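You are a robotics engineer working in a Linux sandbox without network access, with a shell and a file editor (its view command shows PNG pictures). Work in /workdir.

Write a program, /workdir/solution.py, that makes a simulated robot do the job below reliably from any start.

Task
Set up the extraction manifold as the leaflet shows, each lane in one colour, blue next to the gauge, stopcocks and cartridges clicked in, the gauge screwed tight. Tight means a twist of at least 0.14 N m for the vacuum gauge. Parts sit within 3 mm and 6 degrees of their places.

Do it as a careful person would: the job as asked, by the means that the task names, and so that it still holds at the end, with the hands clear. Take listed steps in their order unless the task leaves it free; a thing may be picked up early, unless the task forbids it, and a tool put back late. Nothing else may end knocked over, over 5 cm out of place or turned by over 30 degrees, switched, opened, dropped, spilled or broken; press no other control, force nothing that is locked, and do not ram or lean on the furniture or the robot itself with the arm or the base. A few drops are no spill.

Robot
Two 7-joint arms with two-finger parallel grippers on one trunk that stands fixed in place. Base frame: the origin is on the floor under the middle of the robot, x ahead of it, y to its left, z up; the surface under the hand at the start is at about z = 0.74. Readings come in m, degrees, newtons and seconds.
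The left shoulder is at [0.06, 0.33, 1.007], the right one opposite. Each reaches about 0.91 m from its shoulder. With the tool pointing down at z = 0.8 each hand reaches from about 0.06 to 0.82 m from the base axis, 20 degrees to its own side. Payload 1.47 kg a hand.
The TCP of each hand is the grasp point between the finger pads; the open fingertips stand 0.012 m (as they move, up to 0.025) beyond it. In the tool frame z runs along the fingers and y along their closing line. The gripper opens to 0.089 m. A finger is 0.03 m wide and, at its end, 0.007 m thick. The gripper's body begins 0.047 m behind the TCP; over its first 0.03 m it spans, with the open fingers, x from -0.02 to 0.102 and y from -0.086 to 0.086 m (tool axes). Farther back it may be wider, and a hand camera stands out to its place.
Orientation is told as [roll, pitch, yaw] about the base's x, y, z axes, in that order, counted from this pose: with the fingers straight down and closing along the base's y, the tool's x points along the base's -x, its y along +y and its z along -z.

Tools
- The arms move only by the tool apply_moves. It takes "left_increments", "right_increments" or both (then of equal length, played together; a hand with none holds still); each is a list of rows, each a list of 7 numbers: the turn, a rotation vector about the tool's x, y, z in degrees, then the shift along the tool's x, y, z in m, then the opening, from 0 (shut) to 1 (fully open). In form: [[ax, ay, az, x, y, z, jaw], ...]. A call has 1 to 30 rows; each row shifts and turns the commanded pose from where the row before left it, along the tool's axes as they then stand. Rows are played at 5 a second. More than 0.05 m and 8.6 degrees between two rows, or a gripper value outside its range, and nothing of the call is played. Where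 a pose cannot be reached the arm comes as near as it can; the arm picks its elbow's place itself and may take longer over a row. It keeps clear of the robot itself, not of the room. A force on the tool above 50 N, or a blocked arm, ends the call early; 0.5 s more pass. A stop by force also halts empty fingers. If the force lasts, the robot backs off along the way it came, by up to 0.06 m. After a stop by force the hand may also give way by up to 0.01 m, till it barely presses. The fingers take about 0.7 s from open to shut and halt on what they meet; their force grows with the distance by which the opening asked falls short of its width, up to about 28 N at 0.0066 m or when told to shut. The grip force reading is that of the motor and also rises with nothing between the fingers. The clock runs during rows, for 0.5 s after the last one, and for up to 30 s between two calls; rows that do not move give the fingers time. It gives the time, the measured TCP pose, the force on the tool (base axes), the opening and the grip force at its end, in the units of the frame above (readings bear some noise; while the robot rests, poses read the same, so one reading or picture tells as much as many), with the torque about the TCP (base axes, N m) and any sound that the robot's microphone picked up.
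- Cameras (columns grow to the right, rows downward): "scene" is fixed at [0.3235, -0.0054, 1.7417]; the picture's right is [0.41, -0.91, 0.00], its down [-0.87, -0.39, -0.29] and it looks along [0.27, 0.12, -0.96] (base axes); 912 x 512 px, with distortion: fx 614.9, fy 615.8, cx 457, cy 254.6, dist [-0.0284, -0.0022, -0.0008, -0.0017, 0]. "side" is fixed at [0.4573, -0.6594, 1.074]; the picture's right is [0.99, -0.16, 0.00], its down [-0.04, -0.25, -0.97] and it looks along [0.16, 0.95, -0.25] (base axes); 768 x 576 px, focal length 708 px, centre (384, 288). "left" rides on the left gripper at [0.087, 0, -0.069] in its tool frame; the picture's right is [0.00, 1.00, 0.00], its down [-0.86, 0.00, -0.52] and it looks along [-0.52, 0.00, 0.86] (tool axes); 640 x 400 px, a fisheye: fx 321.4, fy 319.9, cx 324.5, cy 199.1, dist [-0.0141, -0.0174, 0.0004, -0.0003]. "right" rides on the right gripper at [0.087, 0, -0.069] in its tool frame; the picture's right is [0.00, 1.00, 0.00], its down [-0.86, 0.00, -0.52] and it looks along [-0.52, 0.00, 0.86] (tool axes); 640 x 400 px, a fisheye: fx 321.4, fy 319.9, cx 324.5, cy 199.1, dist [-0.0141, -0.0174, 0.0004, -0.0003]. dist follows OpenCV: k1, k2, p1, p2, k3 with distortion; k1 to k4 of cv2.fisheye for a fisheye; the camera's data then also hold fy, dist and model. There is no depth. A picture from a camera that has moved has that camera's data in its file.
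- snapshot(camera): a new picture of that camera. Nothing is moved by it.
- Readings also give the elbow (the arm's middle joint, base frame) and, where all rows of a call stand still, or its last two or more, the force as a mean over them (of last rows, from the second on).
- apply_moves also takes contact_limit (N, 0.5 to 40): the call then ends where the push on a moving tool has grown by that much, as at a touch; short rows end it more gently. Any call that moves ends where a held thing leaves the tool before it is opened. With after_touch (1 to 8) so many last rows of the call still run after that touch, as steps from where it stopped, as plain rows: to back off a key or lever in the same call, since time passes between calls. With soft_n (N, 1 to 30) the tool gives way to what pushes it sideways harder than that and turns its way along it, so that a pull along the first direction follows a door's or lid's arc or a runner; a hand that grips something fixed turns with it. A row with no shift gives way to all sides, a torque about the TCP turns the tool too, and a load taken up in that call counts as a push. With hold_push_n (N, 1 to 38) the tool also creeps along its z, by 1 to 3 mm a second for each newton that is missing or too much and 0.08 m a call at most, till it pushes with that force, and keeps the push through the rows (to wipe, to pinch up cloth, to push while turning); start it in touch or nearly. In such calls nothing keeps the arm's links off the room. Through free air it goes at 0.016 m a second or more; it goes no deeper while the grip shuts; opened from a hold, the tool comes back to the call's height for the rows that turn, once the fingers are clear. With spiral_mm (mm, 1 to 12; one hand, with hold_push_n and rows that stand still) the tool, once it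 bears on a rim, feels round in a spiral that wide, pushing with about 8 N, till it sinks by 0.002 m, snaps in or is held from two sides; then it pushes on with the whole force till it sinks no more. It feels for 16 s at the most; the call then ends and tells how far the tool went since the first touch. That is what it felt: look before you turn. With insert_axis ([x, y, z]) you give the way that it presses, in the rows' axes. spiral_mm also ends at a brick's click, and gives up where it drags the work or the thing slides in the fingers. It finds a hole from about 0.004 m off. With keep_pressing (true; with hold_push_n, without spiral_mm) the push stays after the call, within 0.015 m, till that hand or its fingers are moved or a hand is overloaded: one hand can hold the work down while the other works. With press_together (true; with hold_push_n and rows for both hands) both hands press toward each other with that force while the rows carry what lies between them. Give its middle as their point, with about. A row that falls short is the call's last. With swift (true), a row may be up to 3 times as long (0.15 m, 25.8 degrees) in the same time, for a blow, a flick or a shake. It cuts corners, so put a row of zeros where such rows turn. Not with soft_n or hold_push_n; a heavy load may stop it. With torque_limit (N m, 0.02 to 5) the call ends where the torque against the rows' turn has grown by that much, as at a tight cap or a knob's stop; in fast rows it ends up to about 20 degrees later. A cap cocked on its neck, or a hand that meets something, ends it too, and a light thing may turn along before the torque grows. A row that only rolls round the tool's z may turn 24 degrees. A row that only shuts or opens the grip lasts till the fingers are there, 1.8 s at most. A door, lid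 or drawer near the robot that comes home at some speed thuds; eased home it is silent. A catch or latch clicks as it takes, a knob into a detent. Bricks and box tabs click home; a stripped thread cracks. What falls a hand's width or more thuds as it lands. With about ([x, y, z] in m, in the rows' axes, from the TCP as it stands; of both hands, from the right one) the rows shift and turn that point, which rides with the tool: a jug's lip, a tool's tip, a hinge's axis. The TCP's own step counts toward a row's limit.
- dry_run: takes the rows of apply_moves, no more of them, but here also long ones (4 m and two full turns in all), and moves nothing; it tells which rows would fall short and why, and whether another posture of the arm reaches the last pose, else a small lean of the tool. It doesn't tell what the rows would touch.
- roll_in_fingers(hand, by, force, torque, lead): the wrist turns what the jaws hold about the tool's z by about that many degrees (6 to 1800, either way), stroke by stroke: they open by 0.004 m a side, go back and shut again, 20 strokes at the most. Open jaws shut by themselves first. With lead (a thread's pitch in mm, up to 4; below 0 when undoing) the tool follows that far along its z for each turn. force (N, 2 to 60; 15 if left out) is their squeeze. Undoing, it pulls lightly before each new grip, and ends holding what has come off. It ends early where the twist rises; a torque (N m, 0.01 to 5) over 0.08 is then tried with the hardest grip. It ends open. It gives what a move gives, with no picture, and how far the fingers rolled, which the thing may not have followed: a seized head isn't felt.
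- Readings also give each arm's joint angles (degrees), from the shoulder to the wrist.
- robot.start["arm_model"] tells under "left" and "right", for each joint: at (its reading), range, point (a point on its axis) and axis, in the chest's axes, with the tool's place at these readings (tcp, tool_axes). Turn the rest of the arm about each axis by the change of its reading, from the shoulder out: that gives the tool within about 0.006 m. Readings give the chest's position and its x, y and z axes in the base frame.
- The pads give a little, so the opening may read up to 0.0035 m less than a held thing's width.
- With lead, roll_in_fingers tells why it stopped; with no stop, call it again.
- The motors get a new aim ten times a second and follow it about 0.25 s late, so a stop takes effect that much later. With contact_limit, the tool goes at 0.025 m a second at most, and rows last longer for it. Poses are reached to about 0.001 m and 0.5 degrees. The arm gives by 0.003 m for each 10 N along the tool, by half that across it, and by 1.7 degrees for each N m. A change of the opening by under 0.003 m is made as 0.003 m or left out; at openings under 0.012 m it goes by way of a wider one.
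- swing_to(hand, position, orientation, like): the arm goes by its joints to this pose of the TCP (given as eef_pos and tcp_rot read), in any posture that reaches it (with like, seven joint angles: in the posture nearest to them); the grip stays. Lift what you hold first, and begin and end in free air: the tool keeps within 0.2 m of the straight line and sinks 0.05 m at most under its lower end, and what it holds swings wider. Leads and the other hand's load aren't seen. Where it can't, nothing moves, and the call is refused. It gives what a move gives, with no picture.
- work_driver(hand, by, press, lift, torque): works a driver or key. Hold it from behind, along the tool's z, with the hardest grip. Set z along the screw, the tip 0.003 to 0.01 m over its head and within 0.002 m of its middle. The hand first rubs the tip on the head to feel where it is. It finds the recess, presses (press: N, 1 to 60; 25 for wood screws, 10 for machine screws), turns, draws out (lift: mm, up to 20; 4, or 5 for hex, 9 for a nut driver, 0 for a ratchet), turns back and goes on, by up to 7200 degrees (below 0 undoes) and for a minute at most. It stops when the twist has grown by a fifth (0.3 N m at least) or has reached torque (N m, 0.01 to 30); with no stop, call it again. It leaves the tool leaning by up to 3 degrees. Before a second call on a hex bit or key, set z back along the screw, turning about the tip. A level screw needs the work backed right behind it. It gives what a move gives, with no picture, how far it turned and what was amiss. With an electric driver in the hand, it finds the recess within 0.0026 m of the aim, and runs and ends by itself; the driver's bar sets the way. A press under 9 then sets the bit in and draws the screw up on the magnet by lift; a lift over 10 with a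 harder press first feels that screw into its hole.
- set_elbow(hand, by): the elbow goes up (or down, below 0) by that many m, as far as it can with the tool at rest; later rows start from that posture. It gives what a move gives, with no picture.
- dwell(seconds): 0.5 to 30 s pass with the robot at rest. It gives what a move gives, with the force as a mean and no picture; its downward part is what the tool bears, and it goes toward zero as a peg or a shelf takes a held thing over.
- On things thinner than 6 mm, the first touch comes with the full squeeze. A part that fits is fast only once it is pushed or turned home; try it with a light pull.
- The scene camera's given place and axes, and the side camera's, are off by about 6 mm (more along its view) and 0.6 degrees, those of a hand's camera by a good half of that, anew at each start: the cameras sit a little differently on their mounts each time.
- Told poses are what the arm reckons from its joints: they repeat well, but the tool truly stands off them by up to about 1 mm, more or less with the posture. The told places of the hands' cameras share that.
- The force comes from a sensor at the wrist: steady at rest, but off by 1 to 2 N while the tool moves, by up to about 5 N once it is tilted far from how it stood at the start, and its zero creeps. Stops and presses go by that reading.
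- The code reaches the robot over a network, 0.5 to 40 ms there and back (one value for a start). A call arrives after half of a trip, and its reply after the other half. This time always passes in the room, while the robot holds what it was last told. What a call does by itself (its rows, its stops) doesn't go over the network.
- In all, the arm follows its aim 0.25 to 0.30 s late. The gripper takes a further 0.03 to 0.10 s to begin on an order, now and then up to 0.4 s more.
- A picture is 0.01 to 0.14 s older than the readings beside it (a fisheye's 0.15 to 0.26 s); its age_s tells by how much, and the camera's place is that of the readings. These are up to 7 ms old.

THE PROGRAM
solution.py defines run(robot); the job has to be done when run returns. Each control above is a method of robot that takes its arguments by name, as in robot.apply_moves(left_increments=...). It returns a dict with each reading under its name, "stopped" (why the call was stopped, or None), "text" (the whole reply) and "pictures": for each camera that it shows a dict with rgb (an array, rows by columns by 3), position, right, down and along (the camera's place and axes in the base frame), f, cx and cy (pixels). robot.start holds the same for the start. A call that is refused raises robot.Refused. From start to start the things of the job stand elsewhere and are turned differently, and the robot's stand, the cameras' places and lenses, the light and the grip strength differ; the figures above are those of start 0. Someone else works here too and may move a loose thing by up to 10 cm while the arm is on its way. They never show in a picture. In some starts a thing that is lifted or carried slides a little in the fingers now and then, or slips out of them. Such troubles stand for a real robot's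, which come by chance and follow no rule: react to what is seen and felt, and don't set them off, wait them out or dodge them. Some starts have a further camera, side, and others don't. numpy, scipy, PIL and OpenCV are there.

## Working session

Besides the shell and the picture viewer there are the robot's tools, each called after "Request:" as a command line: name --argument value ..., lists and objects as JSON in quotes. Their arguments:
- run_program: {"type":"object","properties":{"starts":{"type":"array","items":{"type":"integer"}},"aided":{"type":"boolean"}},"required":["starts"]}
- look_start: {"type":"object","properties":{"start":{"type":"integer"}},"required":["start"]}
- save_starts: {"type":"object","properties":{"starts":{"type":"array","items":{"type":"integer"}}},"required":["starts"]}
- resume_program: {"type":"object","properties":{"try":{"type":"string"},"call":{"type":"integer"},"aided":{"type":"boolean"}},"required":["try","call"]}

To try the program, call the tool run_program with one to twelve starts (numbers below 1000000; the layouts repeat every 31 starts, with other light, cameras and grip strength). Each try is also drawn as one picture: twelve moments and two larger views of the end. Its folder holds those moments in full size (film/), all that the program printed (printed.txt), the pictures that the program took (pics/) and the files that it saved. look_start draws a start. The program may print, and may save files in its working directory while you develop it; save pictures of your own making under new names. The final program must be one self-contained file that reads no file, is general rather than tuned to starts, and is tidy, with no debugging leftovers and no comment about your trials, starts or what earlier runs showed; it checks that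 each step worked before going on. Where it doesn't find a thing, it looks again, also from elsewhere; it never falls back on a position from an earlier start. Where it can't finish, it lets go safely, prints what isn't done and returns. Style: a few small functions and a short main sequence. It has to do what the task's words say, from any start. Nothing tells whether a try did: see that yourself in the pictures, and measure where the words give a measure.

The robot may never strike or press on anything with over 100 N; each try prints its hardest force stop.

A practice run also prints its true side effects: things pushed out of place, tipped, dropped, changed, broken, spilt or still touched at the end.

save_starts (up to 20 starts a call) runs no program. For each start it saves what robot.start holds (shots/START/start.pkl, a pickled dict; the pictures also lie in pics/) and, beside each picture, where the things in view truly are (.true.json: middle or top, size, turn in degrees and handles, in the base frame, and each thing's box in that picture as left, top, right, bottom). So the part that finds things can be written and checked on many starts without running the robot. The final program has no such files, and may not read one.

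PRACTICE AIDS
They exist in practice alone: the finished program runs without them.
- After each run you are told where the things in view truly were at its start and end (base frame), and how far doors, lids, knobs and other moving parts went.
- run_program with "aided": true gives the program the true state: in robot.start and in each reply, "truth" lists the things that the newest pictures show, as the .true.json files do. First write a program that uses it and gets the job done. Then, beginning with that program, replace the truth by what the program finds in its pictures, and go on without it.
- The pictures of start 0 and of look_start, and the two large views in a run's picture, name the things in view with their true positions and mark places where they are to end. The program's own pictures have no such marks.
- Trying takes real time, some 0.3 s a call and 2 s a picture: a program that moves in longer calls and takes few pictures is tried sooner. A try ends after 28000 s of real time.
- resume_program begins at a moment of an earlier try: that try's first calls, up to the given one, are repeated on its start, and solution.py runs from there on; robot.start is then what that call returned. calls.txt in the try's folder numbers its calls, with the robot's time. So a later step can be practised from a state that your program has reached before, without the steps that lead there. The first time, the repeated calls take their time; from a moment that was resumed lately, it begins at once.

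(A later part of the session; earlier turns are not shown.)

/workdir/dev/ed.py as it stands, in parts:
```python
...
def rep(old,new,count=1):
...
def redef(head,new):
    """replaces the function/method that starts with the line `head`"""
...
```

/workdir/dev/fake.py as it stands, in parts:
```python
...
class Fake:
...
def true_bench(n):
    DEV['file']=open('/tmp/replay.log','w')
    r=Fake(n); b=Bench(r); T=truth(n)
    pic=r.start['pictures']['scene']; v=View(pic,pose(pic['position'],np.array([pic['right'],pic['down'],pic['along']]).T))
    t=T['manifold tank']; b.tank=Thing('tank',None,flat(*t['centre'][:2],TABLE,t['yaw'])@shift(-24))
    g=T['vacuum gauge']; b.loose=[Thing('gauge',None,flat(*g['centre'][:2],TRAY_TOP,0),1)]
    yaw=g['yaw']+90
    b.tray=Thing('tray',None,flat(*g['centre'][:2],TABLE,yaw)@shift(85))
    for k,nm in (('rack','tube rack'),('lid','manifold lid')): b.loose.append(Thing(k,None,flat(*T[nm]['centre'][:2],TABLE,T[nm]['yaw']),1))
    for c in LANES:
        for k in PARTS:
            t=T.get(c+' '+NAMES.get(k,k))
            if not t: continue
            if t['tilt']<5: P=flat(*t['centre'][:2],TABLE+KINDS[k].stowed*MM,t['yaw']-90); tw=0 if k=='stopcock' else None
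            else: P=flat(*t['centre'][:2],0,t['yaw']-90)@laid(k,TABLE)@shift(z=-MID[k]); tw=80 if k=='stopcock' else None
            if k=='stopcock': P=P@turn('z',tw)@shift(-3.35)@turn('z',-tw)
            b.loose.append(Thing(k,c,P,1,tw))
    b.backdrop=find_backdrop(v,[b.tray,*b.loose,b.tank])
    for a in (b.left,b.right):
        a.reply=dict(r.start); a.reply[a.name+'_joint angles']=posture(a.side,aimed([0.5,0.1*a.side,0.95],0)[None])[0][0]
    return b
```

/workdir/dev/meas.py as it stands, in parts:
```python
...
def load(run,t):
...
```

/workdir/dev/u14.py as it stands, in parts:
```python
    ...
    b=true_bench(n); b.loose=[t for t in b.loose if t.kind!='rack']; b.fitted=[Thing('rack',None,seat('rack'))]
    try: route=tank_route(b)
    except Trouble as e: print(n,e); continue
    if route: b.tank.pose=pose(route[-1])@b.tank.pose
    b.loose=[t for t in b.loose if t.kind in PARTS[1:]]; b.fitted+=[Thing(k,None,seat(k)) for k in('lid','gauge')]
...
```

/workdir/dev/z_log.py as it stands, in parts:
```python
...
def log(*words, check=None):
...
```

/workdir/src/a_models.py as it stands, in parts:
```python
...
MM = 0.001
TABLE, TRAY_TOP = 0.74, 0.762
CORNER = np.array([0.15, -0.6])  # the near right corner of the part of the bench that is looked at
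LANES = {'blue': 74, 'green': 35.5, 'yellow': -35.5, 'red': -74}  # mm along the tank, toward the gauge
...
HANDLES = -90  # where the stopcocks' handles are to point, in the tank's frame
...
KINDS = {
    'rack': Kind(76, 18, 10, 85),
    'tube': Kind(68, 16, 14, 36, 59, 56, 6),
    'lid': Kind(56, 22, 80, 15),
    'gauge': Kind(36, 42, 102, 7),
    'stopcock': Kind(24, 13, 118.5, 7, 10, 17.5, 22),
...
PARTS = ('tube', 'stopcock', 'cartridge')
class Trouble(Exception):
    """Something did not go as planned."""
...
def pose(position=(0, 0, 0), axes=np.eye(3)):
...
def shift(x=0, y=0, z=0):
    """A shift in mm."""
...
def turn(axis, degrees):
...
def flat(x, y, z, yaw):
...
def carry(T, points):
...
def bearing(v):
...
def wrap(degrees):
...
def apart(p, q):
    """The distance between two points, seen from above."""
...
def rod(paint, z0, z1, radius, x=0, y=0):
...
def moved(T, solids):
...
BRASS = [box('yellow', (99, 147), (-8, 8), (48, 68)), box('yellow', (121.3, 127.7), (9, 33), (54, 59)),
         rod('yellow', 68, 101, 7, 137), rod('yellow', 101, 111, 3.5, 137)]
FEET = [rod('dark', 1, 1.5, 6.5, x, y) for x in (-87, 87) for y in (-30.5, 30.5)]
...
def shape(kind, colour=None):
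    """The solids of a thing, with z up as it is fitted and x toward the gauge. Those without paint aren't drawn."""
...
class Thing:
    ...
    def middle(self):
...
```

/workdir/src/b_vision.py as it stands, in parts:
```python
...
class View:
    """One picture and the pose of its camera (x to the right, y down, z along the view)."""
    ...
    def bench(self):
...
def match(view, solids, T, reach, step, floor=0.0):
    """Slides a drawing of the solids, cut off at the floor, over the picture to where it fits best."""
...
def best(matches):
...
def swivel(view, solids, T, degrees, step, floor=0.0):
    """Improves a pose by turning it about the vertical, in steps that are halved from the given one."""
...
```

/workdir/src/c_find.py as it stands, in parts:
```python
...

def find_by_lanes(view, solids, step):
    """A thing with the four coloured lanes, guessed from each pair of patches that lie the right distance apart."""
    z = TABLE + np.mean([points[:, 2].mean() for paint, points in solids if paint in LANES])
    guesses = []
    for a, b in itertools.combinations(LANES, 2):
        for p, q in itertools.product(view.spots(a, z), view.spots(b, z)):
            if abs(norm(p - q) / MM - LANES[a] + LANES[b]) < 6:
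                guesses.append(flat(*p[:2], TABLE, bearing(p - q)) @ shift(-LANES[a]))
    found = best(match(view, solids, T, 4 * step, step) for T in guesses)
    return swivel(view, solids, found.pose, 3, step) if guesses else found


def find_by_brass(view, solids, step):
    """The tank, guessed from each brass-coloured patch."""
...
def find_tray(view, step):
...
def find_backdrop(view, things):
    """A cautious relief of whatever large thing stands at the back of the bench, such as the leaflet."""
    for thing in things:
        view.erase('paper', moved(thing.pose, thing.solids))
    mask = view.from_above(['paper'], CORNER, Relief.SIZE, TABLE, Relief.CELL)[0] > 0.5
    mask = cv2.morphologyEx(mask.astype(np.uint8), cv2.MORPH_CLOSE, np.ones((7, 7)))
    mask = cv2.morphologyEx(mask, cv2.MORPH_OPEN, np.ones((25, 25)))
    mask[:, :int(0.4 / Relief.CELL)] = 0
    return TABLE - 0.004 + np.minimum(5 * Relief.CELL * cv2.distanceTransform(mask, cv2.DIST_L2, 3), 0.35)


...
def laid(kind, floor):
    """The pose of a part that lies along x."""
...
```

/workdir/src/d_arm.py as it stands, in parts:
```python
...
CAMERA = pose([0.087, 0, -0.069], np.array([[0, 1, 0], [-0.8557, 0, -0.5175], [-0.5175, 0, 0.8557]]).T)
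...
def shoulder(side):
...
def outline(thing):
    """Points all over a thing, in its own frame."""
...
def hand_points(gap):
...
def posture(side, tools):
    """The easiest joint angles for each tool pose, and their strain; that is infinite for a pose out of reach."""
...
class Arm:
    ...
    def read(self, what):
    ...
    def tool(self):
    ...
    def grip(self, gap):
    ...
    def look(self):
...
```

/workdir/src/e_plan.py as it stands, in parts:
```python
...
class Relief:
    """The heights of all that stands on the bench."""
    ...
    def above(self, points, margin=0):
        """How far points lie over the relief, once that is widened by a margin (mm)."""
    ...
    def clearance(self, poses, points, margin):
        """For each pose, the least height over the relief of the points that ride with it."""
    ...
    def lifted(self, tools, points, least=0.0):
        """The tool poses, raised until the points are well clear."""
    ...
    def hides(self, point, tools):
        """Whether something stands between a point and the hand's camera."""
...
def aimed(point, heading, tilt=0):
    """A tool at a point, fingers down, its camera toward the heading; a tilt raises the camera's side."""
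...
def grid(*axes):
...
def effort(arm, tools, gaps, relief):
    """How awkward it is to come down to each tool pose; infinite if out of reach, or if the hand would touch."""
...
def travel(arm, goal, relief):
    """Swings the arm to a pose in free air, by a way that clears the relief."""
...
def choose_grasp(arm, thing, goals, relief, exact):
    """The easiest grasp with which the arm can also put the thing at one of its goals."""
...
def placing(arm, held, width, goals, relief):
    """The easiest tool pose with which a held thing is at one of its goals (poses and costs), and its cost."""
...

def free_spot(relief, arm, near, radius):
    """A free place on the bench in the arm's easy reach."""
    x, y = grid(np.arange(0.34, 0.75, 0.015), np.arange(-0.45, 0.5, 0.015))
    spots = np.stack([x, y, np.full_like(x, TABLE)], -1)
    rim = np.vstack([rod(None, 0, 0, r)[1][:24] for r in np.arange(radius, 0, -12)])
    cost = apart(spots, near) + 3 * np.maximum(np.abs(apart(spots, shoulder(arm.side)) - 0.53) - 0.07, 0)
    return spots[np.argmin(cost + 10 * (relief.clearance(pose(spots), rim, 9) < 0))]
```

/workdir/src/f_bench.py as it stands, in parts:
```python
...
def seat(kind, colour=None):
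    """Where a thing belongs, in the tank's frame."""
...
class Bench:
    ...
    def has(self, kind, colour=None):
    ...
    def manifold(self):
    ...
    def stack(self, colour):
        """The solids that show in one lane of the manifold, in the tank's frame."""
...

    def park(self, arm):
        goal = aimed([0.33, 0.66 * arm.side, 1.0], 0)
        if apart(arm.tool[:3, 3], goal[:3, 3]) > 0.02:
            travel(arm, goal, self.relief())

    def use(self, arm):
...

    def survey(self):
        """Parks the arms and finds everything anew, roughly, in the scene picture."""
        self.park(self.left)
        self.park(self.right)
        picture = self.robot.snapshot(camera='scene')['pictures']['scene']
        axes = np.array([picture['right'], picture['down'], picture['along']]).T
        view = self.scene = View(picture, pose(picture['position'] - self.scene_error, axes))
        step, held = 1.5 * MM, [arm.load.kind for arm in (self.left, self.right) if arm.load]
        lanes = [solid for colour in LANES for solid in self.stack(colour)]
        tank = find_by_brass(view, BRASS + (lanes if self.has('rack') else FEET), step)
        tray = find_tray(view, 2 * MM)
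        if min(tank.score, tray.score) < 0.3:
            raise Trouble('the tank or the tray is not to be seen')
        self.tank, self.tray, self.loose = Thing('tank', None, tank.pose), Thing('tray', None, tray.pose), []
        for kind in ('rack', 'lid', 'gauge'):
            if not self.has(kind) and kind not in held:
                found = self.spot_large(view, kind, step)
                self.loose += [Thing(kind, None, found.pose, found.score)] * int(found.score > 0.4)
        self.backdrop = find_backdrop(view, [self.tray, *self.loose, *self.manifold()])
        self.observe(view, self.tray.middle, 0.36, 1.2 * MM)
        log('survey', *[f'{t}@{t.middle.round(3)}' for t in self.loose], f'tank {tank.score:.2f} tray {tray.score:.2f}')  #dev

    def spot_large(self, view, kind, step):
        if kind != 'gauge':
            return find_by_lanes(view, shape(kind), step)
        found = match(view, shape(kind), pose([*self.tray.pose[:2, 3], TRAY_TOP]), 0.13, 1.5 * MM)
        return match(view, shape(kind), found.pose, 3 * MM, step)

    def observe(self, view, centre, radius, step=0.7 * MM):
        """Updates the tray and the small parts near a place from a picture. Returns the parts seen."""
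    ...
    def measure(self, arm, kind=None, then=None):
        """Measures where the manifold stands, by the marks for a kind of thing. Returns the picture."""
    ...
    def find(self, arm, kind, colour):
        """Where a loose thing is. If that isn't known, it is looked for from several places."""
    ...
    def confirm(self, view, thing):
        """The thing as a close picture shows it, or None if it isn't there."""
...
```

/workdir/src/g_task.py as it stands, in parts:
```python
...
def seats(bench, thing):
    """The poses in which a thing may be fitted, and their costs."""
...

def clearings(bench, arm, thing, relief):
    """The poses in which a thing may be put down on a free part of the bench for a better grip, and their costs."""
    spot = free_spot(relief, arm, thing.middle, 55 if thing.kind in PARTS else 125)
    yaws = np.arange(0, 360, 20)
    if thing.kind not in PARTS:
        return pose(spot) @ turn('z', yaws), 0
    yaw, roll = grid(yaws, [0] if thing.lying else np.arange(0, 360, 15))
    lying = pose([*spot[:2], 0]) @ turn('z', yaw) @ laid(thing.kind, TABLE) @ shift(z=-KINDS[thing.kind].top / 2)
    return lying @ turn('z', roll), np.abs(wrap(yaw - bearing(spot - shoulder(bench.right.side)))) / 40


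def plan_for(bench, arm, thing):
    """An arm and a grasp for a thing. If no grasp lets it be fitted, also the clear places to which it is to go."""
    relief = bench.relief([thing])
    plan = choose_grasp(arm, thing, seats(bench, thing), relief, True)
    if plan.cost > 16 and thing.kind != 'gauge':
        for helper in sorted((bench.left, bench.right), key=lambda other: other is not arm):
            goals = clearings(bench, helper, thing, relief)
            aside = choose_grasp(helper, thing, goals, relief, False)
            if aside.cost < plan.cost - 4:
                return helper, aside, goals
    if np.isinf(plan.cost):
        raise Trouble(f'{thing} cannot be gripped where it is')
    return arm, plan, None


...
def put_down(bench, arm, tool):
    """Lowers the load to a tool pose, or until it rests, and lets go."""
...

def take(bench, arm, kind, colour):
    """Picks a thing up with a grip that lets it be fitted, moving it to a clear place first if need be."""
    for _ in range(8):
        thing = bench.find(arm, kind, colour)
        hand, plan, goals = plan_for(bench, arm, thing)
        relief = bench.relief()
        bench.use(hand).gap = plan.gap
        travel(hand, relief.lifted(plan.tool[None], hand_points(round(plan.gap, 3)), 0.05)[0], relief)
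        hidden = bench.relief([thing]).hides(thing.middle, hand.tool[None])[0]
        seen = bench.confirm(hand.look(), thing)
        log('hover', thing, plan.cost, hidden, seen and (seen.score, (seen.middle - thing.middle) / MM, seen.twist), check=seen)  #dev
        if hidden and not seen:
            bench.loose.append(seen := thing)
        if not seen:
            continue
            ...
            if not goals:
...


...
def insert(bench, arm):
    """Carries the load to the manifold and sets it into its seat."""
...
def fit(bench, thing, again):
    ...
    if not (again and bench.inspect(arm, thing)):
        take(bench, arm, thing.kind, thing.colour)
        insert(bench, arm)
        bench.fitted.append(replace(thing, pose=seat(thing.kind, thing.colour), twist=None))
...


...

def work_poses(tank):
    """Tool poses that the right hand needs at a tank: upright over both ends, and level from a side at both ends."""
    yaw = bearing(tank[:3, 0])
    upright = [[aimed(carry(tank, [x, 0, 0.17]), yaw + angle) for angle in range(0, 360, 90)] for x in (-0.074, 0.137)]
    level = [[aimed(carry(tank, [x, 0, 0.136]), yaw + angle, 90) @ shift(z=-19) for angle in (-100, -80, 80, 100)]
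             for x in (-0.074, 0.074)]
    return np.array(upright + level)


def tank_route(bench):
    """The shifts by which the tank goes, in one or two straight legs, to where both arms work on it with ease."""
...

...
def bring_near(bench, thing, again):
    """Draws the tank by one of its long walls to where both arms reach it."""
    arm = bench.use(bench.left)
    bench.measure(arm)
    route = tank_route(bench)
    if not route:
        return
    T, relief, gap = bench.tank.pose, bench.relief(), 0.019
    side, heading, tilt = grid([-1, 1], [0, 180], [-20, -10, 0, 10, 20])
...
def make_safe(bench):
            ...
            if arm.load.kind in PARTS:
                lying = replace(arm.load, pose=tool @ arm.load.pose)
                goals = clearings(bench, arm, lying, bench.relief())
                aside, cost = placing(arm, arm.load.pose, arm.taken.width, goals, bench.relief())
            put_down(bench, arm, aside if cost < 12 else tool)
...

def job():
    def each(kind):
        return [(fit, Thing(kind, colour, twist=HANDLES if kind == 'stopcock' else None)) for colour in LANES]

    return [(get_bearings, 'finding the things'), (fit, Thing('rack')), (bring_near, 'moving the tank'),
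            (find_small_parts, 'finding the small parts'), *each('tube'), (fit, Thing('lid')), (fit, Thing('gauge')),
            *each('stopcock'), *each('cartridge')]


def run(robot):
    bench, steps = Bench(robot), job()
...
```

View /workdir/view/a.png

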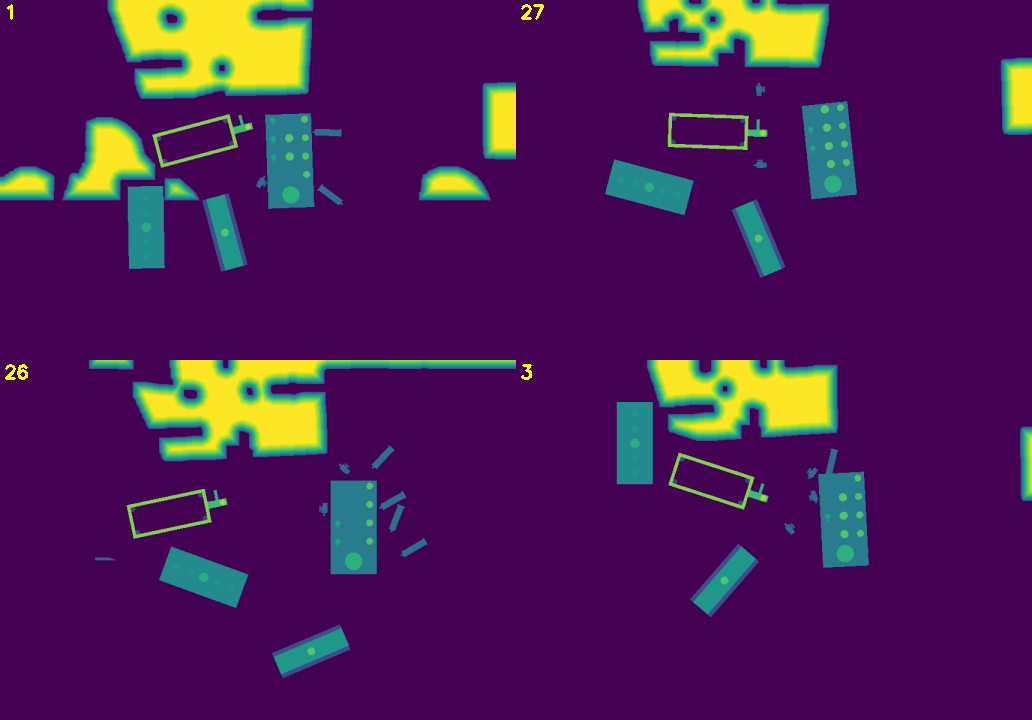

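```bash
cd /workdir; python3 - <<'E'
import sys; sys.path.insert(0,'dev')
from ed import *
redef("def find_by_lanes(",'''
def find_by_lanes(view, solids, step):
    """A thing with the four coloured lanes, guessed from each pair of patches that lie the right distance apart."""
    spots = {colour: view.spots(colour, TABLE + max(p[:, 2].mean() for paint, p in solids if paint == colour)) for colour in LANES}
    guesses = []
    for a, b in itertools.combinations(LANES, 2):
        for p, q in itertools.product(spots[a], spots[b]):
            if abs(apart(p, q) / MM - LANES[a] + LANES[b]) < 6:
                guesses.append(flat(*p[:2], TABLE, bearing(p - q)) @ shift(-LANES[a]))
    found = best(match(view, solids, T, 4 * step, step) for T in guesses)
    return swivel(view, solids, found.pose, 3, step) if guesses else found
''')
rep("""    mask[:, :int(0.4 / Relief.CELL)] = 0
""","""    mask[:, :int(0.4 / Relief.CELL)] = 0
    mask = cv2.morphologyEx(mask, cv2.MORPH_CLOSE, np.ones((61, 61)))
""")
redef("    def survey(self",'''
    def survey(self):
        """Parks the arms and finds everything anew, roughly, in the scene picture."""
        self.park(self.left)
        self.park(self.right)
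        picture = self.robot.snapshot(camera='scene')['pictures']['scene']
        axes = np.array([picture['right'], picture['down'], picture['along']]).T
        view = self.scene = View(picture, pose(picture['position'] - self.scene_error, axes))
        tank, tray = self.spot(view, 'tank'), find_tray(view, 2 * MM)
        if min(tank.score, tray.score) < 0.3:
            raise Trouble('the tank or the tray is not to be seen')
        self.tank, self.tray, self.loose = Thing('tank', None, tank.pose), Thing('tray', None, tray.pose), []
        for kind in ('rack', 'lid', 'gauge'):
            if not self.has(kind) and kind not in [arm.load.kind for arm in (self.left, self.right) if arm.load]:
                found = self.spot(view, kind)
                self.loose += [Thing(kind, None, found.pose, found.score)] * int(found.score > 0.4)
        self.backdrop = find_backdrop(view, [self.tray, *self.loose, *self.manifold()])
        self.observe(view, self.tray.middle, 0.36, 1.2 * MM)
        log('survey', *[f'{t}@{t.middle.round(3)}' for t in self.loose], f'tank {tank.score:.2f} tray {tray.score:.2f}', check=self.tank)  #dev
''')
redef("    def spot_large(self",'''
    def spot(self, view, kind, step=1.5 * MM):
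        """Finds one of the large things in the scene picture."""
        if kind == 'gauge':
            found = match(view, shape(kind), pose([*self.tray.pose[:2, 3], TRAY_TOP]), 0.13, step)
            return match(view, shape(kind), found.pose, 3 * MM, step)
        if kind != 'tank':
            return find_by_lanes(view, shape(kind), step)
        if not self.has('rack'):
            return find_by_brass(view, BRASS + FEET, step)
        solids = [solid for colour in LANES for solid in self.stack(colour)]
        solids += moved(seat('gauge'), shape('gauge')) if self.has('gauge') else BRASS
        return best([find_by_lanes(view, solids, step), swivel(view, solids, self.tank.pose, 3, step)]
                    + [find_by_brass(view, solids, step) for _ in range(not self.has('lid'))])
''')
rep("""    def park(self, arm):""","""    def hands(self, first):
        \"\"\"The arms whose cameras have been measured, the given one first.\"\"\"
        return sorted((arm for arm in (self.left, self.right) if arm.mount is not CAMERA), key=lambda arm: arm is not first)

    def park(self, arm):""")
redef("def clearings(",'''
def clearings(bench, arm, thing, reserved=()):
    """The poses in which a thing may be put down on a free part of the bench, and their costs."""
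    relief = Relief(bench.backdrop, [t for t in (bench.tray, bench.tank, *bench.loose, *reserved) if t is not thing])
    yaws = np.arange(0, 360, 20)
    if thing.kind not in PARTS:
        return pose(free_spot(relief, [arm], thing.middle, 115)) @ turn('z', yaws), 0
    spot = free_spot(relief, bench.hands(arm), thing.middle, 55)
    yaw, roll = grid(yaws, [0] if thing.lying else np.arange(0, 360, 15))
    lying = pose([*spot[:2], 0]) @ turn('z', yaw) @ laid(thing.kind, TABLE) @ shift(z=-KINDS[thing.kind].top / 2)
    return lying @ turn('z', roll), np.abs(wrap(yaw)) / 40
''')
redef("def plan_for(",'''
def plan_for(bench, arm, thing, reserved):
    """An arm and a grasp for a thing. If it is in the way or can't be fitted with any grasp, also where it is to go."""
    relief, options = bench.relief([thing]), []
    for aside, (extra, hand) in itertools.product((False, True), zip((0, 5), bench.hands(arm))):
        extra += 12 * aside
        if (thing.kind != 'gauge' if aside else not reserved) and all(extra < option[0] for option in options):
            goals = clearings(bench, hand, thing, reserved) if aside else seats(bench, thing)
            plan = choose_grasp(hand, thing, goals, relief, not aside)
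            options.append((plan.cost + extra, hand, plan, goals if aside else None))
    cost, *option = min(options, key=lambda option: option[0])
    if np.isinf(cost):
        raise Trouble(f'{thing} cannot be gripped where it is')
    return option
''')
redef("def take(",'''
def pick(bench, arm, kind, colour, reserved=()):
    """Looks at a thing from close above and picks it up. Returns the arm that holds it, or None if it was set aside."""
    for _ in range(5):
        thing = bench.find(arm, kind, colour)
        hand, plan, goals = plan_for(bench, arm, thing, reserved)
        relief = bench.relief()
        bench.use(hand).gap = plan.gap
        travel(hand, relief.lifted(plan.tool[None], hand_points(round(plan.gap, 3)), 0.05)[0], relief)
        hidden = bench.relief([thing]).hides(thing.middle, hand.tool[None])[0]
        seen = bench.confirm(hand.look(), thing)
        log('hover', thing, plan.cost, hidden, seen and (seen.score, (seen.middle - thing.middle) / MM, seen.twist), check=seen)  #dev
        if hidden and not seen:
            bench.loose.append(seen := thing)
        if not seen:
            continue
        arm, closer, goals = plan_for(bench, hand, seen, reserved)
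        way = inv(plan.tool) @ closer.tool
        log('plan', arm.name, closer.cost, 'aside' if goals else 'direct', closer.gap, closer.tool[:3, 0].round(1), closer.tool[:3, 2].round(1))  #dev
        if arm is hand and norm(way[:3, 3]) < 0.025 and np.trace(way[:3, :3]) > 2.7:
            grip(bench, hand, seen, closer)
            if not goals:
                return hand
            return put_down(bench, hand, placing(hand, hand.load.pose, closer.width, goals, bench.relief())[0])
    raise Trouble(f'{Thing(kind, colour)} could not be picked up')


def take(bench, arm, thing):
    """Picks a thing up with a grip that lets it be fitted. Returns the arm that holds it."""
    for _ in range(4):
        if hand := pick(bench, arm, thing.kind, thing.colour):
            return hand
    raise Trouble(f'there is no good grip for {thing}')
''')
rep("        take(bench, arm, thing.kind, thing.colour)\n","        arm = take(bench, arm, thing)\n")
redef("def free_spot(",'''
def free_spot(relief, arms, near, radius):
    """A free place on the bench in easy reach of the arms, above all of the first."""
    x, y = grid(np.arange(0.34, 0.75, 0.015), np.arange(-0.45, 0.58, 0.015))
    spots = np.stack([x, y, np.full_like(x, TABLE)], -1)
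    rim = np.vstack([rod(None, 0, 0, r)[1][:24] for r in np.arange(radius, 0, -12)])
    cost = apart(spots, near) + 10 * (relief.clearance(pose(spots), rim, 9) < 0)
    for weight, arm in zip((3, 1.5), arms):
        cost += weight * np.maximum(np.abs(apart(spots, shoulder(arm.side)) - 0.53) - 0.1, 0)
    return spots[np.argmin(cost)]
''')
rep("""                lying = replace(arm.load, pose=tool @ arm.load.pose)
                goals = clearings(bench, arm, lying, bench.relief())
""","""                goals = clearings(bench, arm, replace(arm.load, pose=tool @ arm.load.pose))
""")
redef("def work_poses(",'''
def work_poses(tank):
    """Sets of tool poses of which the right hand needs one each: upright over the tank's ends, level beside the knob."""
    yaw = bearing(tank[:3, 0])
    upright = [aimed(carry(tank, [x, 0, 0.17]), yaw + np.arange(0, 360, 90)) for x in (-0.074, 0.137)]
    level = [aimed(carry(tank, [0.0355 * end, 0, 0.136]), yaw + 90 - 90 * end + np.array([-125, -110, 110, 125]), 90) @ shift(z=-19)
             for end in (-1, 1)]
    return np.array(upright + level)
''')
redef("def tank_route(",'''
def tank_route(bench, movable):
    """The cost and the stops of a way, of one or two straight legs, on which the tank gets to where it is best worked on."""
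    T, relief, body = bench.tank.pose, bench.relief([bench.tank, *movable]), outline(bench.tank)
    x, y = grid(np.arange(0.36 - T[0, 3], 0.1, 0.015), np.arange(-0.3, 0.3, 0.015))
    here, ways = np.zeros(3), np.stack([x, y, 0 * x], -1)

    def free(shifts, margin):
        return relief.clearance(pose(shifts) @ T, body, margin) > 0

    def straight(a, b):
        line = np.linspace(a, b, 25)
        return np.all(free(line, 6) | (norm(line, axis=-1) < 0.012))

    ways = np.vstack([here, ways[free(ways, 9)]])
    tools = pose(ways)[:, None, None] @ work_poses(T)
    cost = effort(bench.right, tools.reshape(-1, 4, 4), 0.026, relief).reshape(tools.shape[:3]).min(-1).clip(0, 20).sum(-1)
    cost += 30 * np.maximum(apart(ways + T[:3, 3], shoulder(-1)) - 0.56, 0) + 2 * ~free(ways, 30)
    cost += 60 * np.maximum(apart(ways + T[:3, 3], shoulder(1)) - 0.6, 0) + 3 * norm(ways, axis=-1) + 3 * ways.any(-1)
    corners = [way for way in ways[1::5] if straight(here, way)]
    for k in np.argsort(cost):
        goal = ways[k]
        for via in [here] + sorted(corners, key=lambda via: norm(via) + norm(goal - via))[:30]:
            if straight(via, goal):
                log('tank goal', len(movable), via, goal + T[:3, 3], cost[k], cost[0])  #dev
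                return cost[k], [stop for stop in (via, goal) if stop.any()]


def clear_route(bench):
    """Chooses the tank's way. Where that pays, it sets aside what lies there."""
    lid = [t for t in bench.loose if t.kind == 'lid']
    choices = [[], lid, lid + [t for t in bench.loose if t.lying]]
    costs, routes = zip(*(tank_route(bench, movable) for movable in choices))
    k = np.argmin(np.add(costs, (0, 4, 12)))
    lane = [replace(bench.tank, pose=pose(way) @ bench.tank.pose)
            for a, b in itertools.pairwise([np.zeros(3), *routes[k]]) for way in np.linspace(a, b, 60)]
    in_the_way = [t for t in choices[k] if Relief(bench.backdrop, lane).above(carry(t.pose, outline(t)) * [1, 1, 0], 9).min() < -0.83]
    for thing in in_the_way:
        pick(bench, bench.left, thing.kind, thing.colour, lane)
    return clear_route(bench) if in_the_way else routes[k]
''')
rep("""    arm = bench.use(bench.left)
    bench.measure(arm)
    route = tank_route(bench)
    if not route:
        return
    T,""","""    arm = bench.use(bench.left)
    route = clear_route(bench)
    if not route:
        return
    bench.measure(arm)
    T,""")
redef("def job(",'''
def job():
    def each(kind, colours=LANES):
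        return [(fit, Thing(kind, colour, twist=HANDLES if kind == 'stopcock' else None)) for colour in colours]

    inner_first = sorted(LANES, key=lambda colour: abs(LANES[colour]))  # there is little room beside the knob
    return [(get_bearings, 'finding the things'), (fit, Thing('rack')), (bring_near, 'moving the tank'),
            (find_small_parts, 'finding the small parts'), *each('tube'), (fit, Thing('lid')), (fit, Thing('gauge')),
            *each('stopcock', inner_first), *each('cartridge')]
''')
E
python3 - <<'E'
s=open('/workdir/dev/u14.py').read()
s=s.replace("""    try: route=tank_route(b)
    except Trouble as e: print(n,e); continue
""","""    b.left.mount=b.right.mount=CAMERA.copy(); t0=time.time()
    lid=[t for t in b.loose if t.kind=='lid']; cs,rs=zip(*(tank_route(b,m) for m in ([],lid,lid+[t for t in b.loose if t.lying]))); k=np.argmin(np.add(cs,(0,4,12))); route=rs[k]
    print(np.round(cs),k,'%.0fs'%(time.time()-t0),end=' ')
""").replace("r)[1])","r)[1]); cs[-1]=cs[-1] if np.isfinite(cs[-1]) else -placing(b.left,inv(p.tool)@t.pose,p.width,seats(b,t),r)[1]")
open('/workdir/dev/u14.py','w').write(s)
s=open('/workdir/dev/fake.py').read()
s=s.replace("    for a in (b.left","    b.backdrop[:,:int((t_x+0.07-CORNER[0])/Relief.CELL)]=TABLE-0.004\n    for a in (b.left").replace("    g=T[","    t_x=t['centre'][0]\n    g=T[")
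open('/workdir/dev/fake.py','w').write(s)
E
time python3 dev/u14.py
```

```text
[4. 4. 4.] 0 2s 0 2 [0.38 0.09] -73 -4/6 3/1 5/3 3/1 1 1 1 1
[4. 4. 4.] 0 2s 1 2 [0.4  0.05] -75 -6/6 3/1 7/4 3/1 1 1 1 1
[4. 4. 4.] 0 2s 2 2 [0.42 0.09] -81 -7/6 3/1 5/3 2/1 1 1 1 1
[4. 4. 4.] 0 3s 3 2 [0.48 0.04] -108 2/4 2/3 2/2 2/2 1 1 1 1
[4. 4. 4.] 0 2s 4 1 [0.44 0.08] -90 3/5 3/2 4/3 2/2 1 1 1 1
[4. 4. 4.] 0 2s 5 2 [0.39 0.08] -74 -4/6 3/1 6/3 3/1 1 1 1 1
[4. 4. 4.] 0 2s 6 2 [0.44 0.08] -90 3/5 3/2 4/3 2/2 1 1 1 1
[3. 3. 3.] 0 2s 7 1 [0.44 0.04] 14 5/4 3/1 2/2 2/1 1 1 1 1
[4. 4. 4.] 0 2s 8 2 [0.39 0.05] 108 2/-3 3/1 2/3 3/1 1 1 1 1
[4. 4. 4.] 0 2s 9 2 [0.44 0.07] -97 3/4 3/2 3/2 2/2 1 1 1 1
[4. 4. 4.] 0 3s 10 1 [0.48 0.04] -90 -5/5 3/1 5/3 2/1 1 1 1 1
[4. 4. 4.] 0 2s 11 2 [0.47 0.05] -113 2/4 3/9 2/2 2/2 1 1 1 1
[3. 3. 3.] 0 2s 12 1 [0.42 0.09] 99 2/-4 3/1 2/2 3/1 1 1 1 1
[4. 4. 4.] 0 2s 13 2 [0.44 0.08] -90 3/4 3/1 4/3 2/2 1 1 1 1
[4. 4. 4.] 0 2s 14 1 [0.42 0.09] -109 2/3 3/5 2/2 2/2 1 1 1 1
[4. 4. 4.] 0 3s 15 1 [0.47 0.05] -88 -5/5 3/1 5/3 2/1 1 1 1 1
[4. 4. 4.] 0 3s 16 2 [0.5  0.02] -110 2/4 3/3 2/2 2/2 1 1 1 1
[4. 4. 4.] 0 2s 17 1 [0.42 0.05] 102 3/6 3/1 2/2 3/1 1 1 1 1
[4. 4. 4.] 0 2s 18 2 [0.42 0.08] -97 2/4 3/3 2/2 2/2 1 1 1 1
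[4. 4. 4.] 0 2s 19 1 [0.42 0.09] -102 2/4 2/3 2/2 2/2 1 1 1 1
[0. 0. 0.] 0 1s 20 0 [0.41 0.05] 72 2/5 3/2 2/2 3/2 1 1 1 1
[4. 4. 4.] 0 3s 21 1 [0.44 0.08] -95 3/4 3/2 3/2 2/2 1 1 1 1
[4. 4. 4.] 0 2s 22 2 [0.44 0.07] 89 3/-4 3/2 2/2 3/2 1 1 1 1
[4. 4. 4.] 0 2s 23 2 [0.42 0.07] 88 2/5 3/2 2/2 3/2 1 1 1 1
[4. 4. 4.] 0 2s 24 2 [0.44 0.06] 90 3/6 3/1 2/2 3/2 1 1 1 1
[4. 4. 4.] 0 2s 25 1 [0.36 0.06] -66 10/8 3/1 8/5 3/1 1 1 1 1
[13.  4.  4.] 1 3s 26 1 [0.39 0.12] -78 -5/5 3/1 5/3 2/1 1 1 1 1
[60.  4.  4.] 1 8s 27 2 [0.48 0.03] -92 -5/5 3/1 5/3 2/1 1 1 1 1
[2. 2. 2.] 0 2s 28 0 [ 0.45 -0.06] -1 5/4 3/1 2/3 2/1 1 1 1 1
[4. 4. 4.] 0 2s 29 1 [0.42 0.02] 104 3/-3 3/1 3/3 3/1 1 1 1 1
[4. 4. 4.] 0 2s 30 1 [0.4 0.1] -103 2/4 3/4 2/2 2/2 1 1 1 1
real	1m29.820s
user	1m28.666s
sys	0m1.247s
```

```bash
cd /workdir; python3 - <<'E'
import sys; sys.path.insert(0,'dev')
from ed import *
redef("def work_poses(",'''
def work_poses(tank):
    """Sets of tool poses of which one each is needed at the tank: upright over both ends, level from both sides."""
    yaw = bearing(tank[:3, 0])
    upright = [aimed(carry(tank, [x, 0, 0.17]), yaw + np.arange(0, 360, 90)) for x in (-0.074, 0.137)]
    level = [aimed(carry(tank, [x, 0, 0.136]), yaw + side + np.arange(-21, 22, 14), 90) @ shift(z=-19)
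             for x in (-0.04, 0.04) for side in (-90, 90)]
    return np.array(upright + level)
''')
rep("""    tools = pose(ways)[:, None, None] @ work_poses(T)
    cost = effort(bench.right, tools.reshape(-1, 4, 4), 0.026, relief).reshape(tools.shape[:3]).min(-1).clip(0, 20).sum(-1)
""","""    tools = pose(ways)[:, None, None] @ work_poses(T)
    strain = np.minimum(*(posture(side, tools.reshape(-1, 4, 4))[1] + 2 * (side > 0) for side in (-1, 1)))
    cost = strain.reshape(tools.shape[:3]).min(-1).clip(0, 20).sum(-1) / 2
""")
E
time python3 dev/u14.py | cut -c1-90 | awk 'NR%2{printf "%s | ",$0;next}1'
```

```text
[6. 6. 6.] 0 2s 0 2 [ 0.36 -0.01] -73 3/-3 3/1 6/5 3/1 1 1 1 1 | [6. 6. 6.] 0 2s 1 2 [0.36 0.01] -75 3/6 3/1 5/5 3/1 1 1 1 1
[5. 5. 5.] 0 2s 2 2 [0.36 0.05] -81 3/6 3/1 4/3 3/1 1 1 1 1 | [4. 4. 4.] 0 3s 3 1 [0.47 0.05] -108 2/4 2/3 2/2 2/2 1 1 1 1
[4. 4. 4.] 0 2s 4 1 [0.36 0.11] -90 3/4 3/1 2/2 2/2 1 1 1 1 | [6. 6. 6.] 0 2s 5 2 [ 0.36 -0.01] -74 3/6 3/1 5/5 3/1 1 1 1 1
[4. 4. 4.] 0 2s 6 1 [0.36 0.11] -90 3/4 3/1 2/2 2/2 1 1 1 1 | [3. 3. 3.] 0 1s 7 1 [0.48 0.04] 14 6/4 3/1 2/2 2/1 1 1 1 1
[7. 7. 7.] 0 2s 8 1 [0.42 0.1 ] 108 2/-3 3/1 2/2 3/1 1 1 1 1 | [4. 4. 4.] 0 2s 9 2 [0.39 0.1 ] -97 3/4 3/3 2/2 2/2 1 1 1 1
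[4. 4. 4.] 0 2s 10 1 [0.36 0.1 ] -90 2/4 3/2 2/2 2/2 1 1 1 1 | [4. 4. 4.] 0 2s 11 2 [0.47 0.05] -113 2/4 3/9 2/2 2/2 1 1 1 1
[3. 3. 3.] 0 1s 12 0 [0.47 0.09] 99 2/6 3/1 2/2 3/1 1 1 1 1 | [4. 4. 4.] 0 2s 13 1 [0.36 0.1 ] -90 2/4 3/2 2/2 2/2 1 1 1 1
[4. 4. 4.] 0 2s 14 1 [0.42 0.09] -109 2/3 3/5 2/2 2/2 1 1 1 1 | [4. 4. 4.] 0 2s 15 1 [0.36 0.09] -88 3/5 3/1 2/3 2/2 1 1 1 1
[4. 4. 4.] 0 2s 16 2 [0.48 0.02] -110 2/4 3/3 2/2 2/2 1 1 1 1 | [5. 5. 5.] 0 2s 17 1 [0.36 0.02] 102 3/6 3/2 2/3 3/2 1 1 1 1
[4. 4. 4.] 0 2s 18 2 [0.4  0.07] -97 2/4 3/2 2/2 2/2 1 1 1 1 | [4. 4. 4.] 0 2s 19 1 [0.42 0.09] -102 2/4 2/3 2/2 2/2 1 1 1 1
[0. 0. 0.] 0 1s 20 0 [0.41 0.05] 72 2/5 3/2 2/2 3/2 1 1 1 1 | [4. 4. 4.] 0 2s 21 1 [0.4  0.06] -95 3/5 3/2 2/3 2/2 1 1 1 1
[4. 4. 4.] 0 2s 22 1 [0.38 0.08] 89 3/-4 3/2 2/2 3/2 1 1 1 1 | [4. 4. 4.] 0 2s 23 2 [0.38 0.09] 88 2/5 3/2 2/2 3/2 1 1 1 1
[4. 4. 4.] 0 2s 24 2 [0.36 0.11] 90 3/6 3/2 2/2 3/2 1 1 1 1 | [7. 7. 7.] 0 2s 25 1 [0.42 0.1 ] -66 10/7 3/1 7/4 3/1 1 1 1 1
[15.  6.  6.] 1 3s 26 1 [0.36 0.03] -78 3/6 3/1 4/4 3/1 1 1 1 1 | [36.  4.  4.] 1 9s 27 2 [0.38 0.09] -92 3/4 3/2 2/2 2/2 1 1 1 1
[2. 2. 2.] 0 1s 28 0 [ 0.45 -0.06] -1 5/4 3/1 2/3 2/1 1 1 1 1 | [6. 6. 6.] 0 2s 29 1 [0.36 0.  ] 104 3/-3 3/2 3/3 3/2 1 1 1 1
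[4. 4. 4.] 0 2s 30 1 [0.4 0.1] -103 2/4 3/4 2/2 2/2 1 1 1 1 | 
real	1m20.252s
user	1m19.184s
sys	0m1.009s
```

```bash
cd /workdir; cat > dev/u16.py <<'E'
from fake import *
out=[]
for n in range(31):
    pic=Fake(n).start['pictures']['scene']; v=View(pic,pose(pic['position'],np.array([pic['right'],pic['down'],pic['along']]).T))
    g=v.grid((0.05,-0.3),(200,300),TABLE,0.002); rgb=cv2.remap(v.rgb,g,None,cv2.INTER_LINEAR)
    lit=(rgb.mean(-1)>80)&(np.abs(rgb[...,0]-rgb[...,1])<8); fr=lit.mean(0)
    out.append(round(0.05+0.002*np.argmax(fr>0.25),3))
print(out)
E
python3 dev/u16.py
```

```text
[np.float64(0.18), np.float64(0.184), np.float64(0.194), np.float64(0.228), np.float64(0.184), np.float64(0.19), np.float64(0.186), np.float64(0.192), np.float64(0.248), np.float64(0.188), np.float64(0.3), np.float64(0.174), np.float64(0.244), np.float64(0.2), np.float64(0.184), np.float64(0.204), np.float64(0.212), np.float64(0.182), np.float64(0.196), np.float64(0.254), np.float64(0.188), np.float64(0.228), np.float64(0.182), np.float64(0.178), np.float64(0.178), np.float64(0.198), np.float64(0.188), np.float64(0.246), np.float64(0.19), np.float64(0.256), np.float64(0.18)]
```

```bash
cd /workdir; python3 dev/build.py
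```

```text
1478 lines
```

Request:
run_program --starts '[4,26,8]' --aided true

```text
start 4: the program ran to its end; ended at 916 s after 567 calls; force stops 0; side effects: none; picture: runs/016_start4/film.png
truly, at the start (base frame, m): manifold tank middle [0.663, 0.127, 0.795], turned -90.0 degrees; tube rack middle [0.431, 0.113, 0.778], turned 145.0 degrees; manifold lid middle [0.585, 0.416, 0.768], turned -31.0 degrees; red collection tube middle [0.688, -0.135, 0.78], turned 90.0 degrees; yellow collection tube middle [0.596, -0.135, 0.78], turned 90.0 degrees; green collection tube middle [0.734, -0.135, 0.78], turned 90.0 degrees; blue collection tube middle [0.642, -0.135, 0.78], turned 90.0 degrees; red stopcock middle [0.645, -0.169, 0.746], turned -39.0 degrees; red cartridge middle [0.642, -0.095, 0.781], turned 90.0 degrees; yellow stopcock middle [0.748, -0.016, 0.745], turned -102.0 degrees; yellow cartridge middle [0.69, -0.184, 0.748], turned -110.0 degrees; green stopcock middle [0.684, -0.055, 0.77], turned -90.0 degrees; green cartridge middle [0.487, -0.201, 0.748], turned -82.0 degrees; blue stopcock middle [0.598, -0.009, 0.745], turned -98.0 degrees; blue cartridge middle [0.734, -0.095, 0.781], turned 90.0 degrees; vacuum gauge middle [0.546, -0.095, 0.78], turned -90.0 degrees
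truly, at the end (base frame, m): manifold tank middle [0.362, 0.083, 0.795], turned -90.0 degrees; tube rack middle [0.363, 0.105, 0.788], turned -90.0 degrees; manifold lid middle [0.363, 0.105, 0.848], turned -90.0 degrees; red collection tube middle [0.363, 0.177, 0.788], turned 74.0 degrees; yellow collection tube middle [0.364, 0.14, 0.788], turned 166.0 degrees; green collection tube middle [0.364, 0.07, 0.788], turned 125.0 degrees; blue collection tube middle [0.364, 0.031, 0.788], turned -164.0 degrees; red stopcock middle [0.645, -0.169, 0.746], turned -39.0 degrees; red cartridge middle [0.642, -0.095, 0.781], turned 90.0 degrees; yellow stopcock middle [0.359, 0.14, 0.867], turned -89.0 degrees; yellow cartridge middle [0.69, -0.184, 0.748], turned -110.0 degrees; green stopcock middle [0.359, 0.071, 0.867], turned -95.0 degrees; green cartridge middle [0.487, -0.201, 0.748], turned -82.0 degrees; blue stopcock middle [0.359, 0.032, 0.867], turned -82.0 degrees; blue cartridge middle [0.734, -0.095, 0.781], turned 90.0 degrees; vacuum gauge middle [0.363, -0.03, 0.858], turned -142.0 degrees
Trouble: the green stopcock cannot be gripped where it is.
Trouble: the right arm refused a move: it found no way there; nothing moved.
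Trouble: the fingers missed the blue stopcock.
Trouble: the blue stopcock is not in its place.
Trouble: the blue stopcock cannot be gripped where it is.
Trouble: the blue stopcock does not stand in its port.
Trouble: the blue stopcock could not be picked up.
Trouble: the blue stopcock could not be picked up.
Stopped: gave up on the blue stopcock. Not fitted: the blue stopcock, the red stopcock, the blue cartridge, the green cartridge, the yellow cartridge, the red cartridge

start 26: the program ran to its end; ended at 844 s after 482 calls; force stops 0; side effects: none; picture: runs/016_start26/film.png
truly, at the start (base frame, m): manifold tank middle [0.67, 0.243, 0.795], turned -78.0 degrees; tube rack middle [0.321, -0.089, 0.778], turned -67.0 degrees; manifold lid middle [0.506, 0.18, 0.768], turned 70.0 degrees; red collection tube middle [0.688, -0.235, 0.78], turned 90.0 degrees; yellow collection tube middle [0.596, -0.235, 0.78], turned 90.0 degrees; green collection tube middle [0.734, -0.235, 0.78], turned 90.0 degrees; blue collection tube middle [0.642, -0.235, 0.78], turned 90.0 degrees; red stopcock middle [0.638, -0.155, 0.77], turned -90.0 degrees; red cartridge middle [0.652, -0.301, 0.748], turned 69.0 degrees; yellow stopcock middle [0.78, -0.173, 0.745], turned -45.0 degrees; yellow cartridge middle [0.696, -0.291, 0.748], turned 29.0 degrees; green stopcock middle [0.676, -0.119, 0.745], turned 86.0 degrees; green cartridge middle [0.578, -0.344, 0.748], turned 30.0 degrees; blue stopcock middle [0.592, -0.155, 0.77], turned -90.0 degrees; blue cartridge middle [0.804, -0.266, 0.748], turned 47.0 degrees; vacuum gauge middle [0.546, -0.195, 0.78], turned -90.0 degrees
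truly, at the end (base frame, m): manifold tank middle [0.369, 0.007, 0.795], turned -78.0 degrees; tube rack middle [0.365, 0.029, 0.788], turned -78.0 degrees; manifold lid middle [0.364, 0.029, 0.848], turned -77.0 degrees; red collection tube middle [0.349, 0.1, 0.788], turned 73.0 degrees; yellow collection tube middle [0.358, 0.063, 0.788], turned 27.0 degrees; green collection tube middle [0.373, -0.006, 0.788], turned 101.0 degrees; blue collection tube middle [0.381, -0.042, 0.788], turned 87.0 degrees; red stopcock middle [0.344, 0.099, 0.867], turned -76.0 degrees; red cartridge middle [0.652, -0.301, 0.748], turned 69.0 degrees; yellow stopcock middle [0.352, 0.062, 0.867], turned -77.0 degrees; yellow cartridge middle [0.696, -0.291, 0.748], turned 29.0 degrees; green stopcock middle [0.368, -0.006, 0.867], turned -80.0 degrees; green cartridge middle [0.578, -0.344, 0.748], turned 30.0 degrees; blue stopcock middle [0.365, -0.023, 0.855], turned -111.0 degrees; blue cartridge middle [0.342, -0.036, 0.858], turned -111.0 degrees; vacuum gauge middle [0.393, -0.104, 0.858], turned -99.0 degrees
Trouble: the blue cartridge does not hold fast.
Trouble: the blue cartridge cannot be gripped where it is.
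Trouble: the blue cartridge cannot be gripped where it is.
Trouble: the blue cartridge cannot be gripped where it is.
Trouble: the blue cartridge cannot be gripped where it is.
Trouble: the blue cartridge cannot be gripped where it is.
Stopped: gave up on the blue cartridge. Not fitted: the blue cartridge, the green cartridge, the yellow cartridge, the red cartridge

start 8: the program ran to its end; ended at 600 s after 349 calls; force stops 0; side effects: none; picture: runs/016_start8/film.png
truly, at the start (base frame, m): manifold tank middle [0.719, 0.148, 0.795], turned 108.0 degrees; tube rack middle [0.555, 0.212, 0.778], turned -74.0 degrees; manifold lid middle [0.705, 0.414, 0.768], turned -173.0 degrees; red collection tube middle [0.685, -0.128, 0.78], turned 86.0 degrees; yellow collection tube middle [0.593, -0.121, 0.78], turned 86.0 degrees; green collection tube middle [0.731, -0.131, 0.78], turned 86.0 degrees; blue collection tube middle [0.639, -0.125, 0.78], turned 86.0 degrees; red stopcock middle [0.641, -0.045, 0.77], turned -94.0 degrees; red cartridge middle [0.642, -0.085, 0.781], turned 86.0 degrees; yellow stopcock middle [0.784, -0.088, 0.745], turned 139.0 degrees; yellow cartridge middle [0.818, -0.14, 0.748], turned -132.0 degrees; green stopcock middle [0.687, -0.048, 0.77], turned -94.0 degrees; green cartridge middle [0.588, -0.234, 0.748], turned 74.0 degrees; blue stopcock middle [0.595, -0.041, 0.77], turned -94.0 degrees; blue cartridge middle [0.734, -0.092, 0.781], turned 86.0 degrees; vacuum gauge middle [0.546, -0.078, 0.78], turned -94.0 degrees
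truly, at the end (base frame, m): manifold tank middle [0.412, 0.119, 0.795], turned 108.0 degrees; tube rack middle [0.419, 0.096, 0.788], turned 108.0 degrees; manifold lid middle [0.418, 0.096, 0.848], turned 108.0 degrees; red collection tube middle [0.442, 0.027, 0.788], turned 176.0 degrees; yellow collection tube middle [0.431, 0.062, 0.788], turned 57.0 degrees; green collection tube middle [0.408, 0.129, 0.788], turned 134.0 degrees; blue collection tube middle [0.396, 0.165, 0.788], turned 87.0 degrees; red stopcock middle [0.641, -0.044, 0.77], turned -94.0 degrees; red cartridge middle [0.642, -0.085, 0.781], turned 86.0 degrees; yellow stopcock middle [0.784, -0.088, 0.745], turned 139.0 degrees; yellow cartridge middle [0.818, -0.14, 0.748], turned -132.0 degrees; green stopcock middle [0.687, -0.048, 0.77], turned -94.0 degrees; green cartridge middle [0.588, -0.234, 0.748], turned 74.0 degrees; blue stopcock middle [0.595, -0.041, 0.77], turned -94.0 degrees; blue cartridge middle [0.734, -0.092, 0.781], turned 86.0 degrees; vacuum gauge middle [0.376, 0.226, 0.858], turned -101.0 degrees
Trouble: the green stopcock could not be picked up.
Trouble: the green stopcock could not be picked up.
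Trouble: the green stopcock could not be picked up.
Trouble: the green stopcock could not be picked up.
Trouble: the green stopcock could not be picked up.
Trouble: the green stopcock could not be picked up.
Stopped: gave up on the green stopcock. Not fitted: the green stopcock, the yellow stopcock, the blue stopcock, the red stopcock, the blue cartridge, the green cartridge, the yellow cartridge, the red cartridge
```

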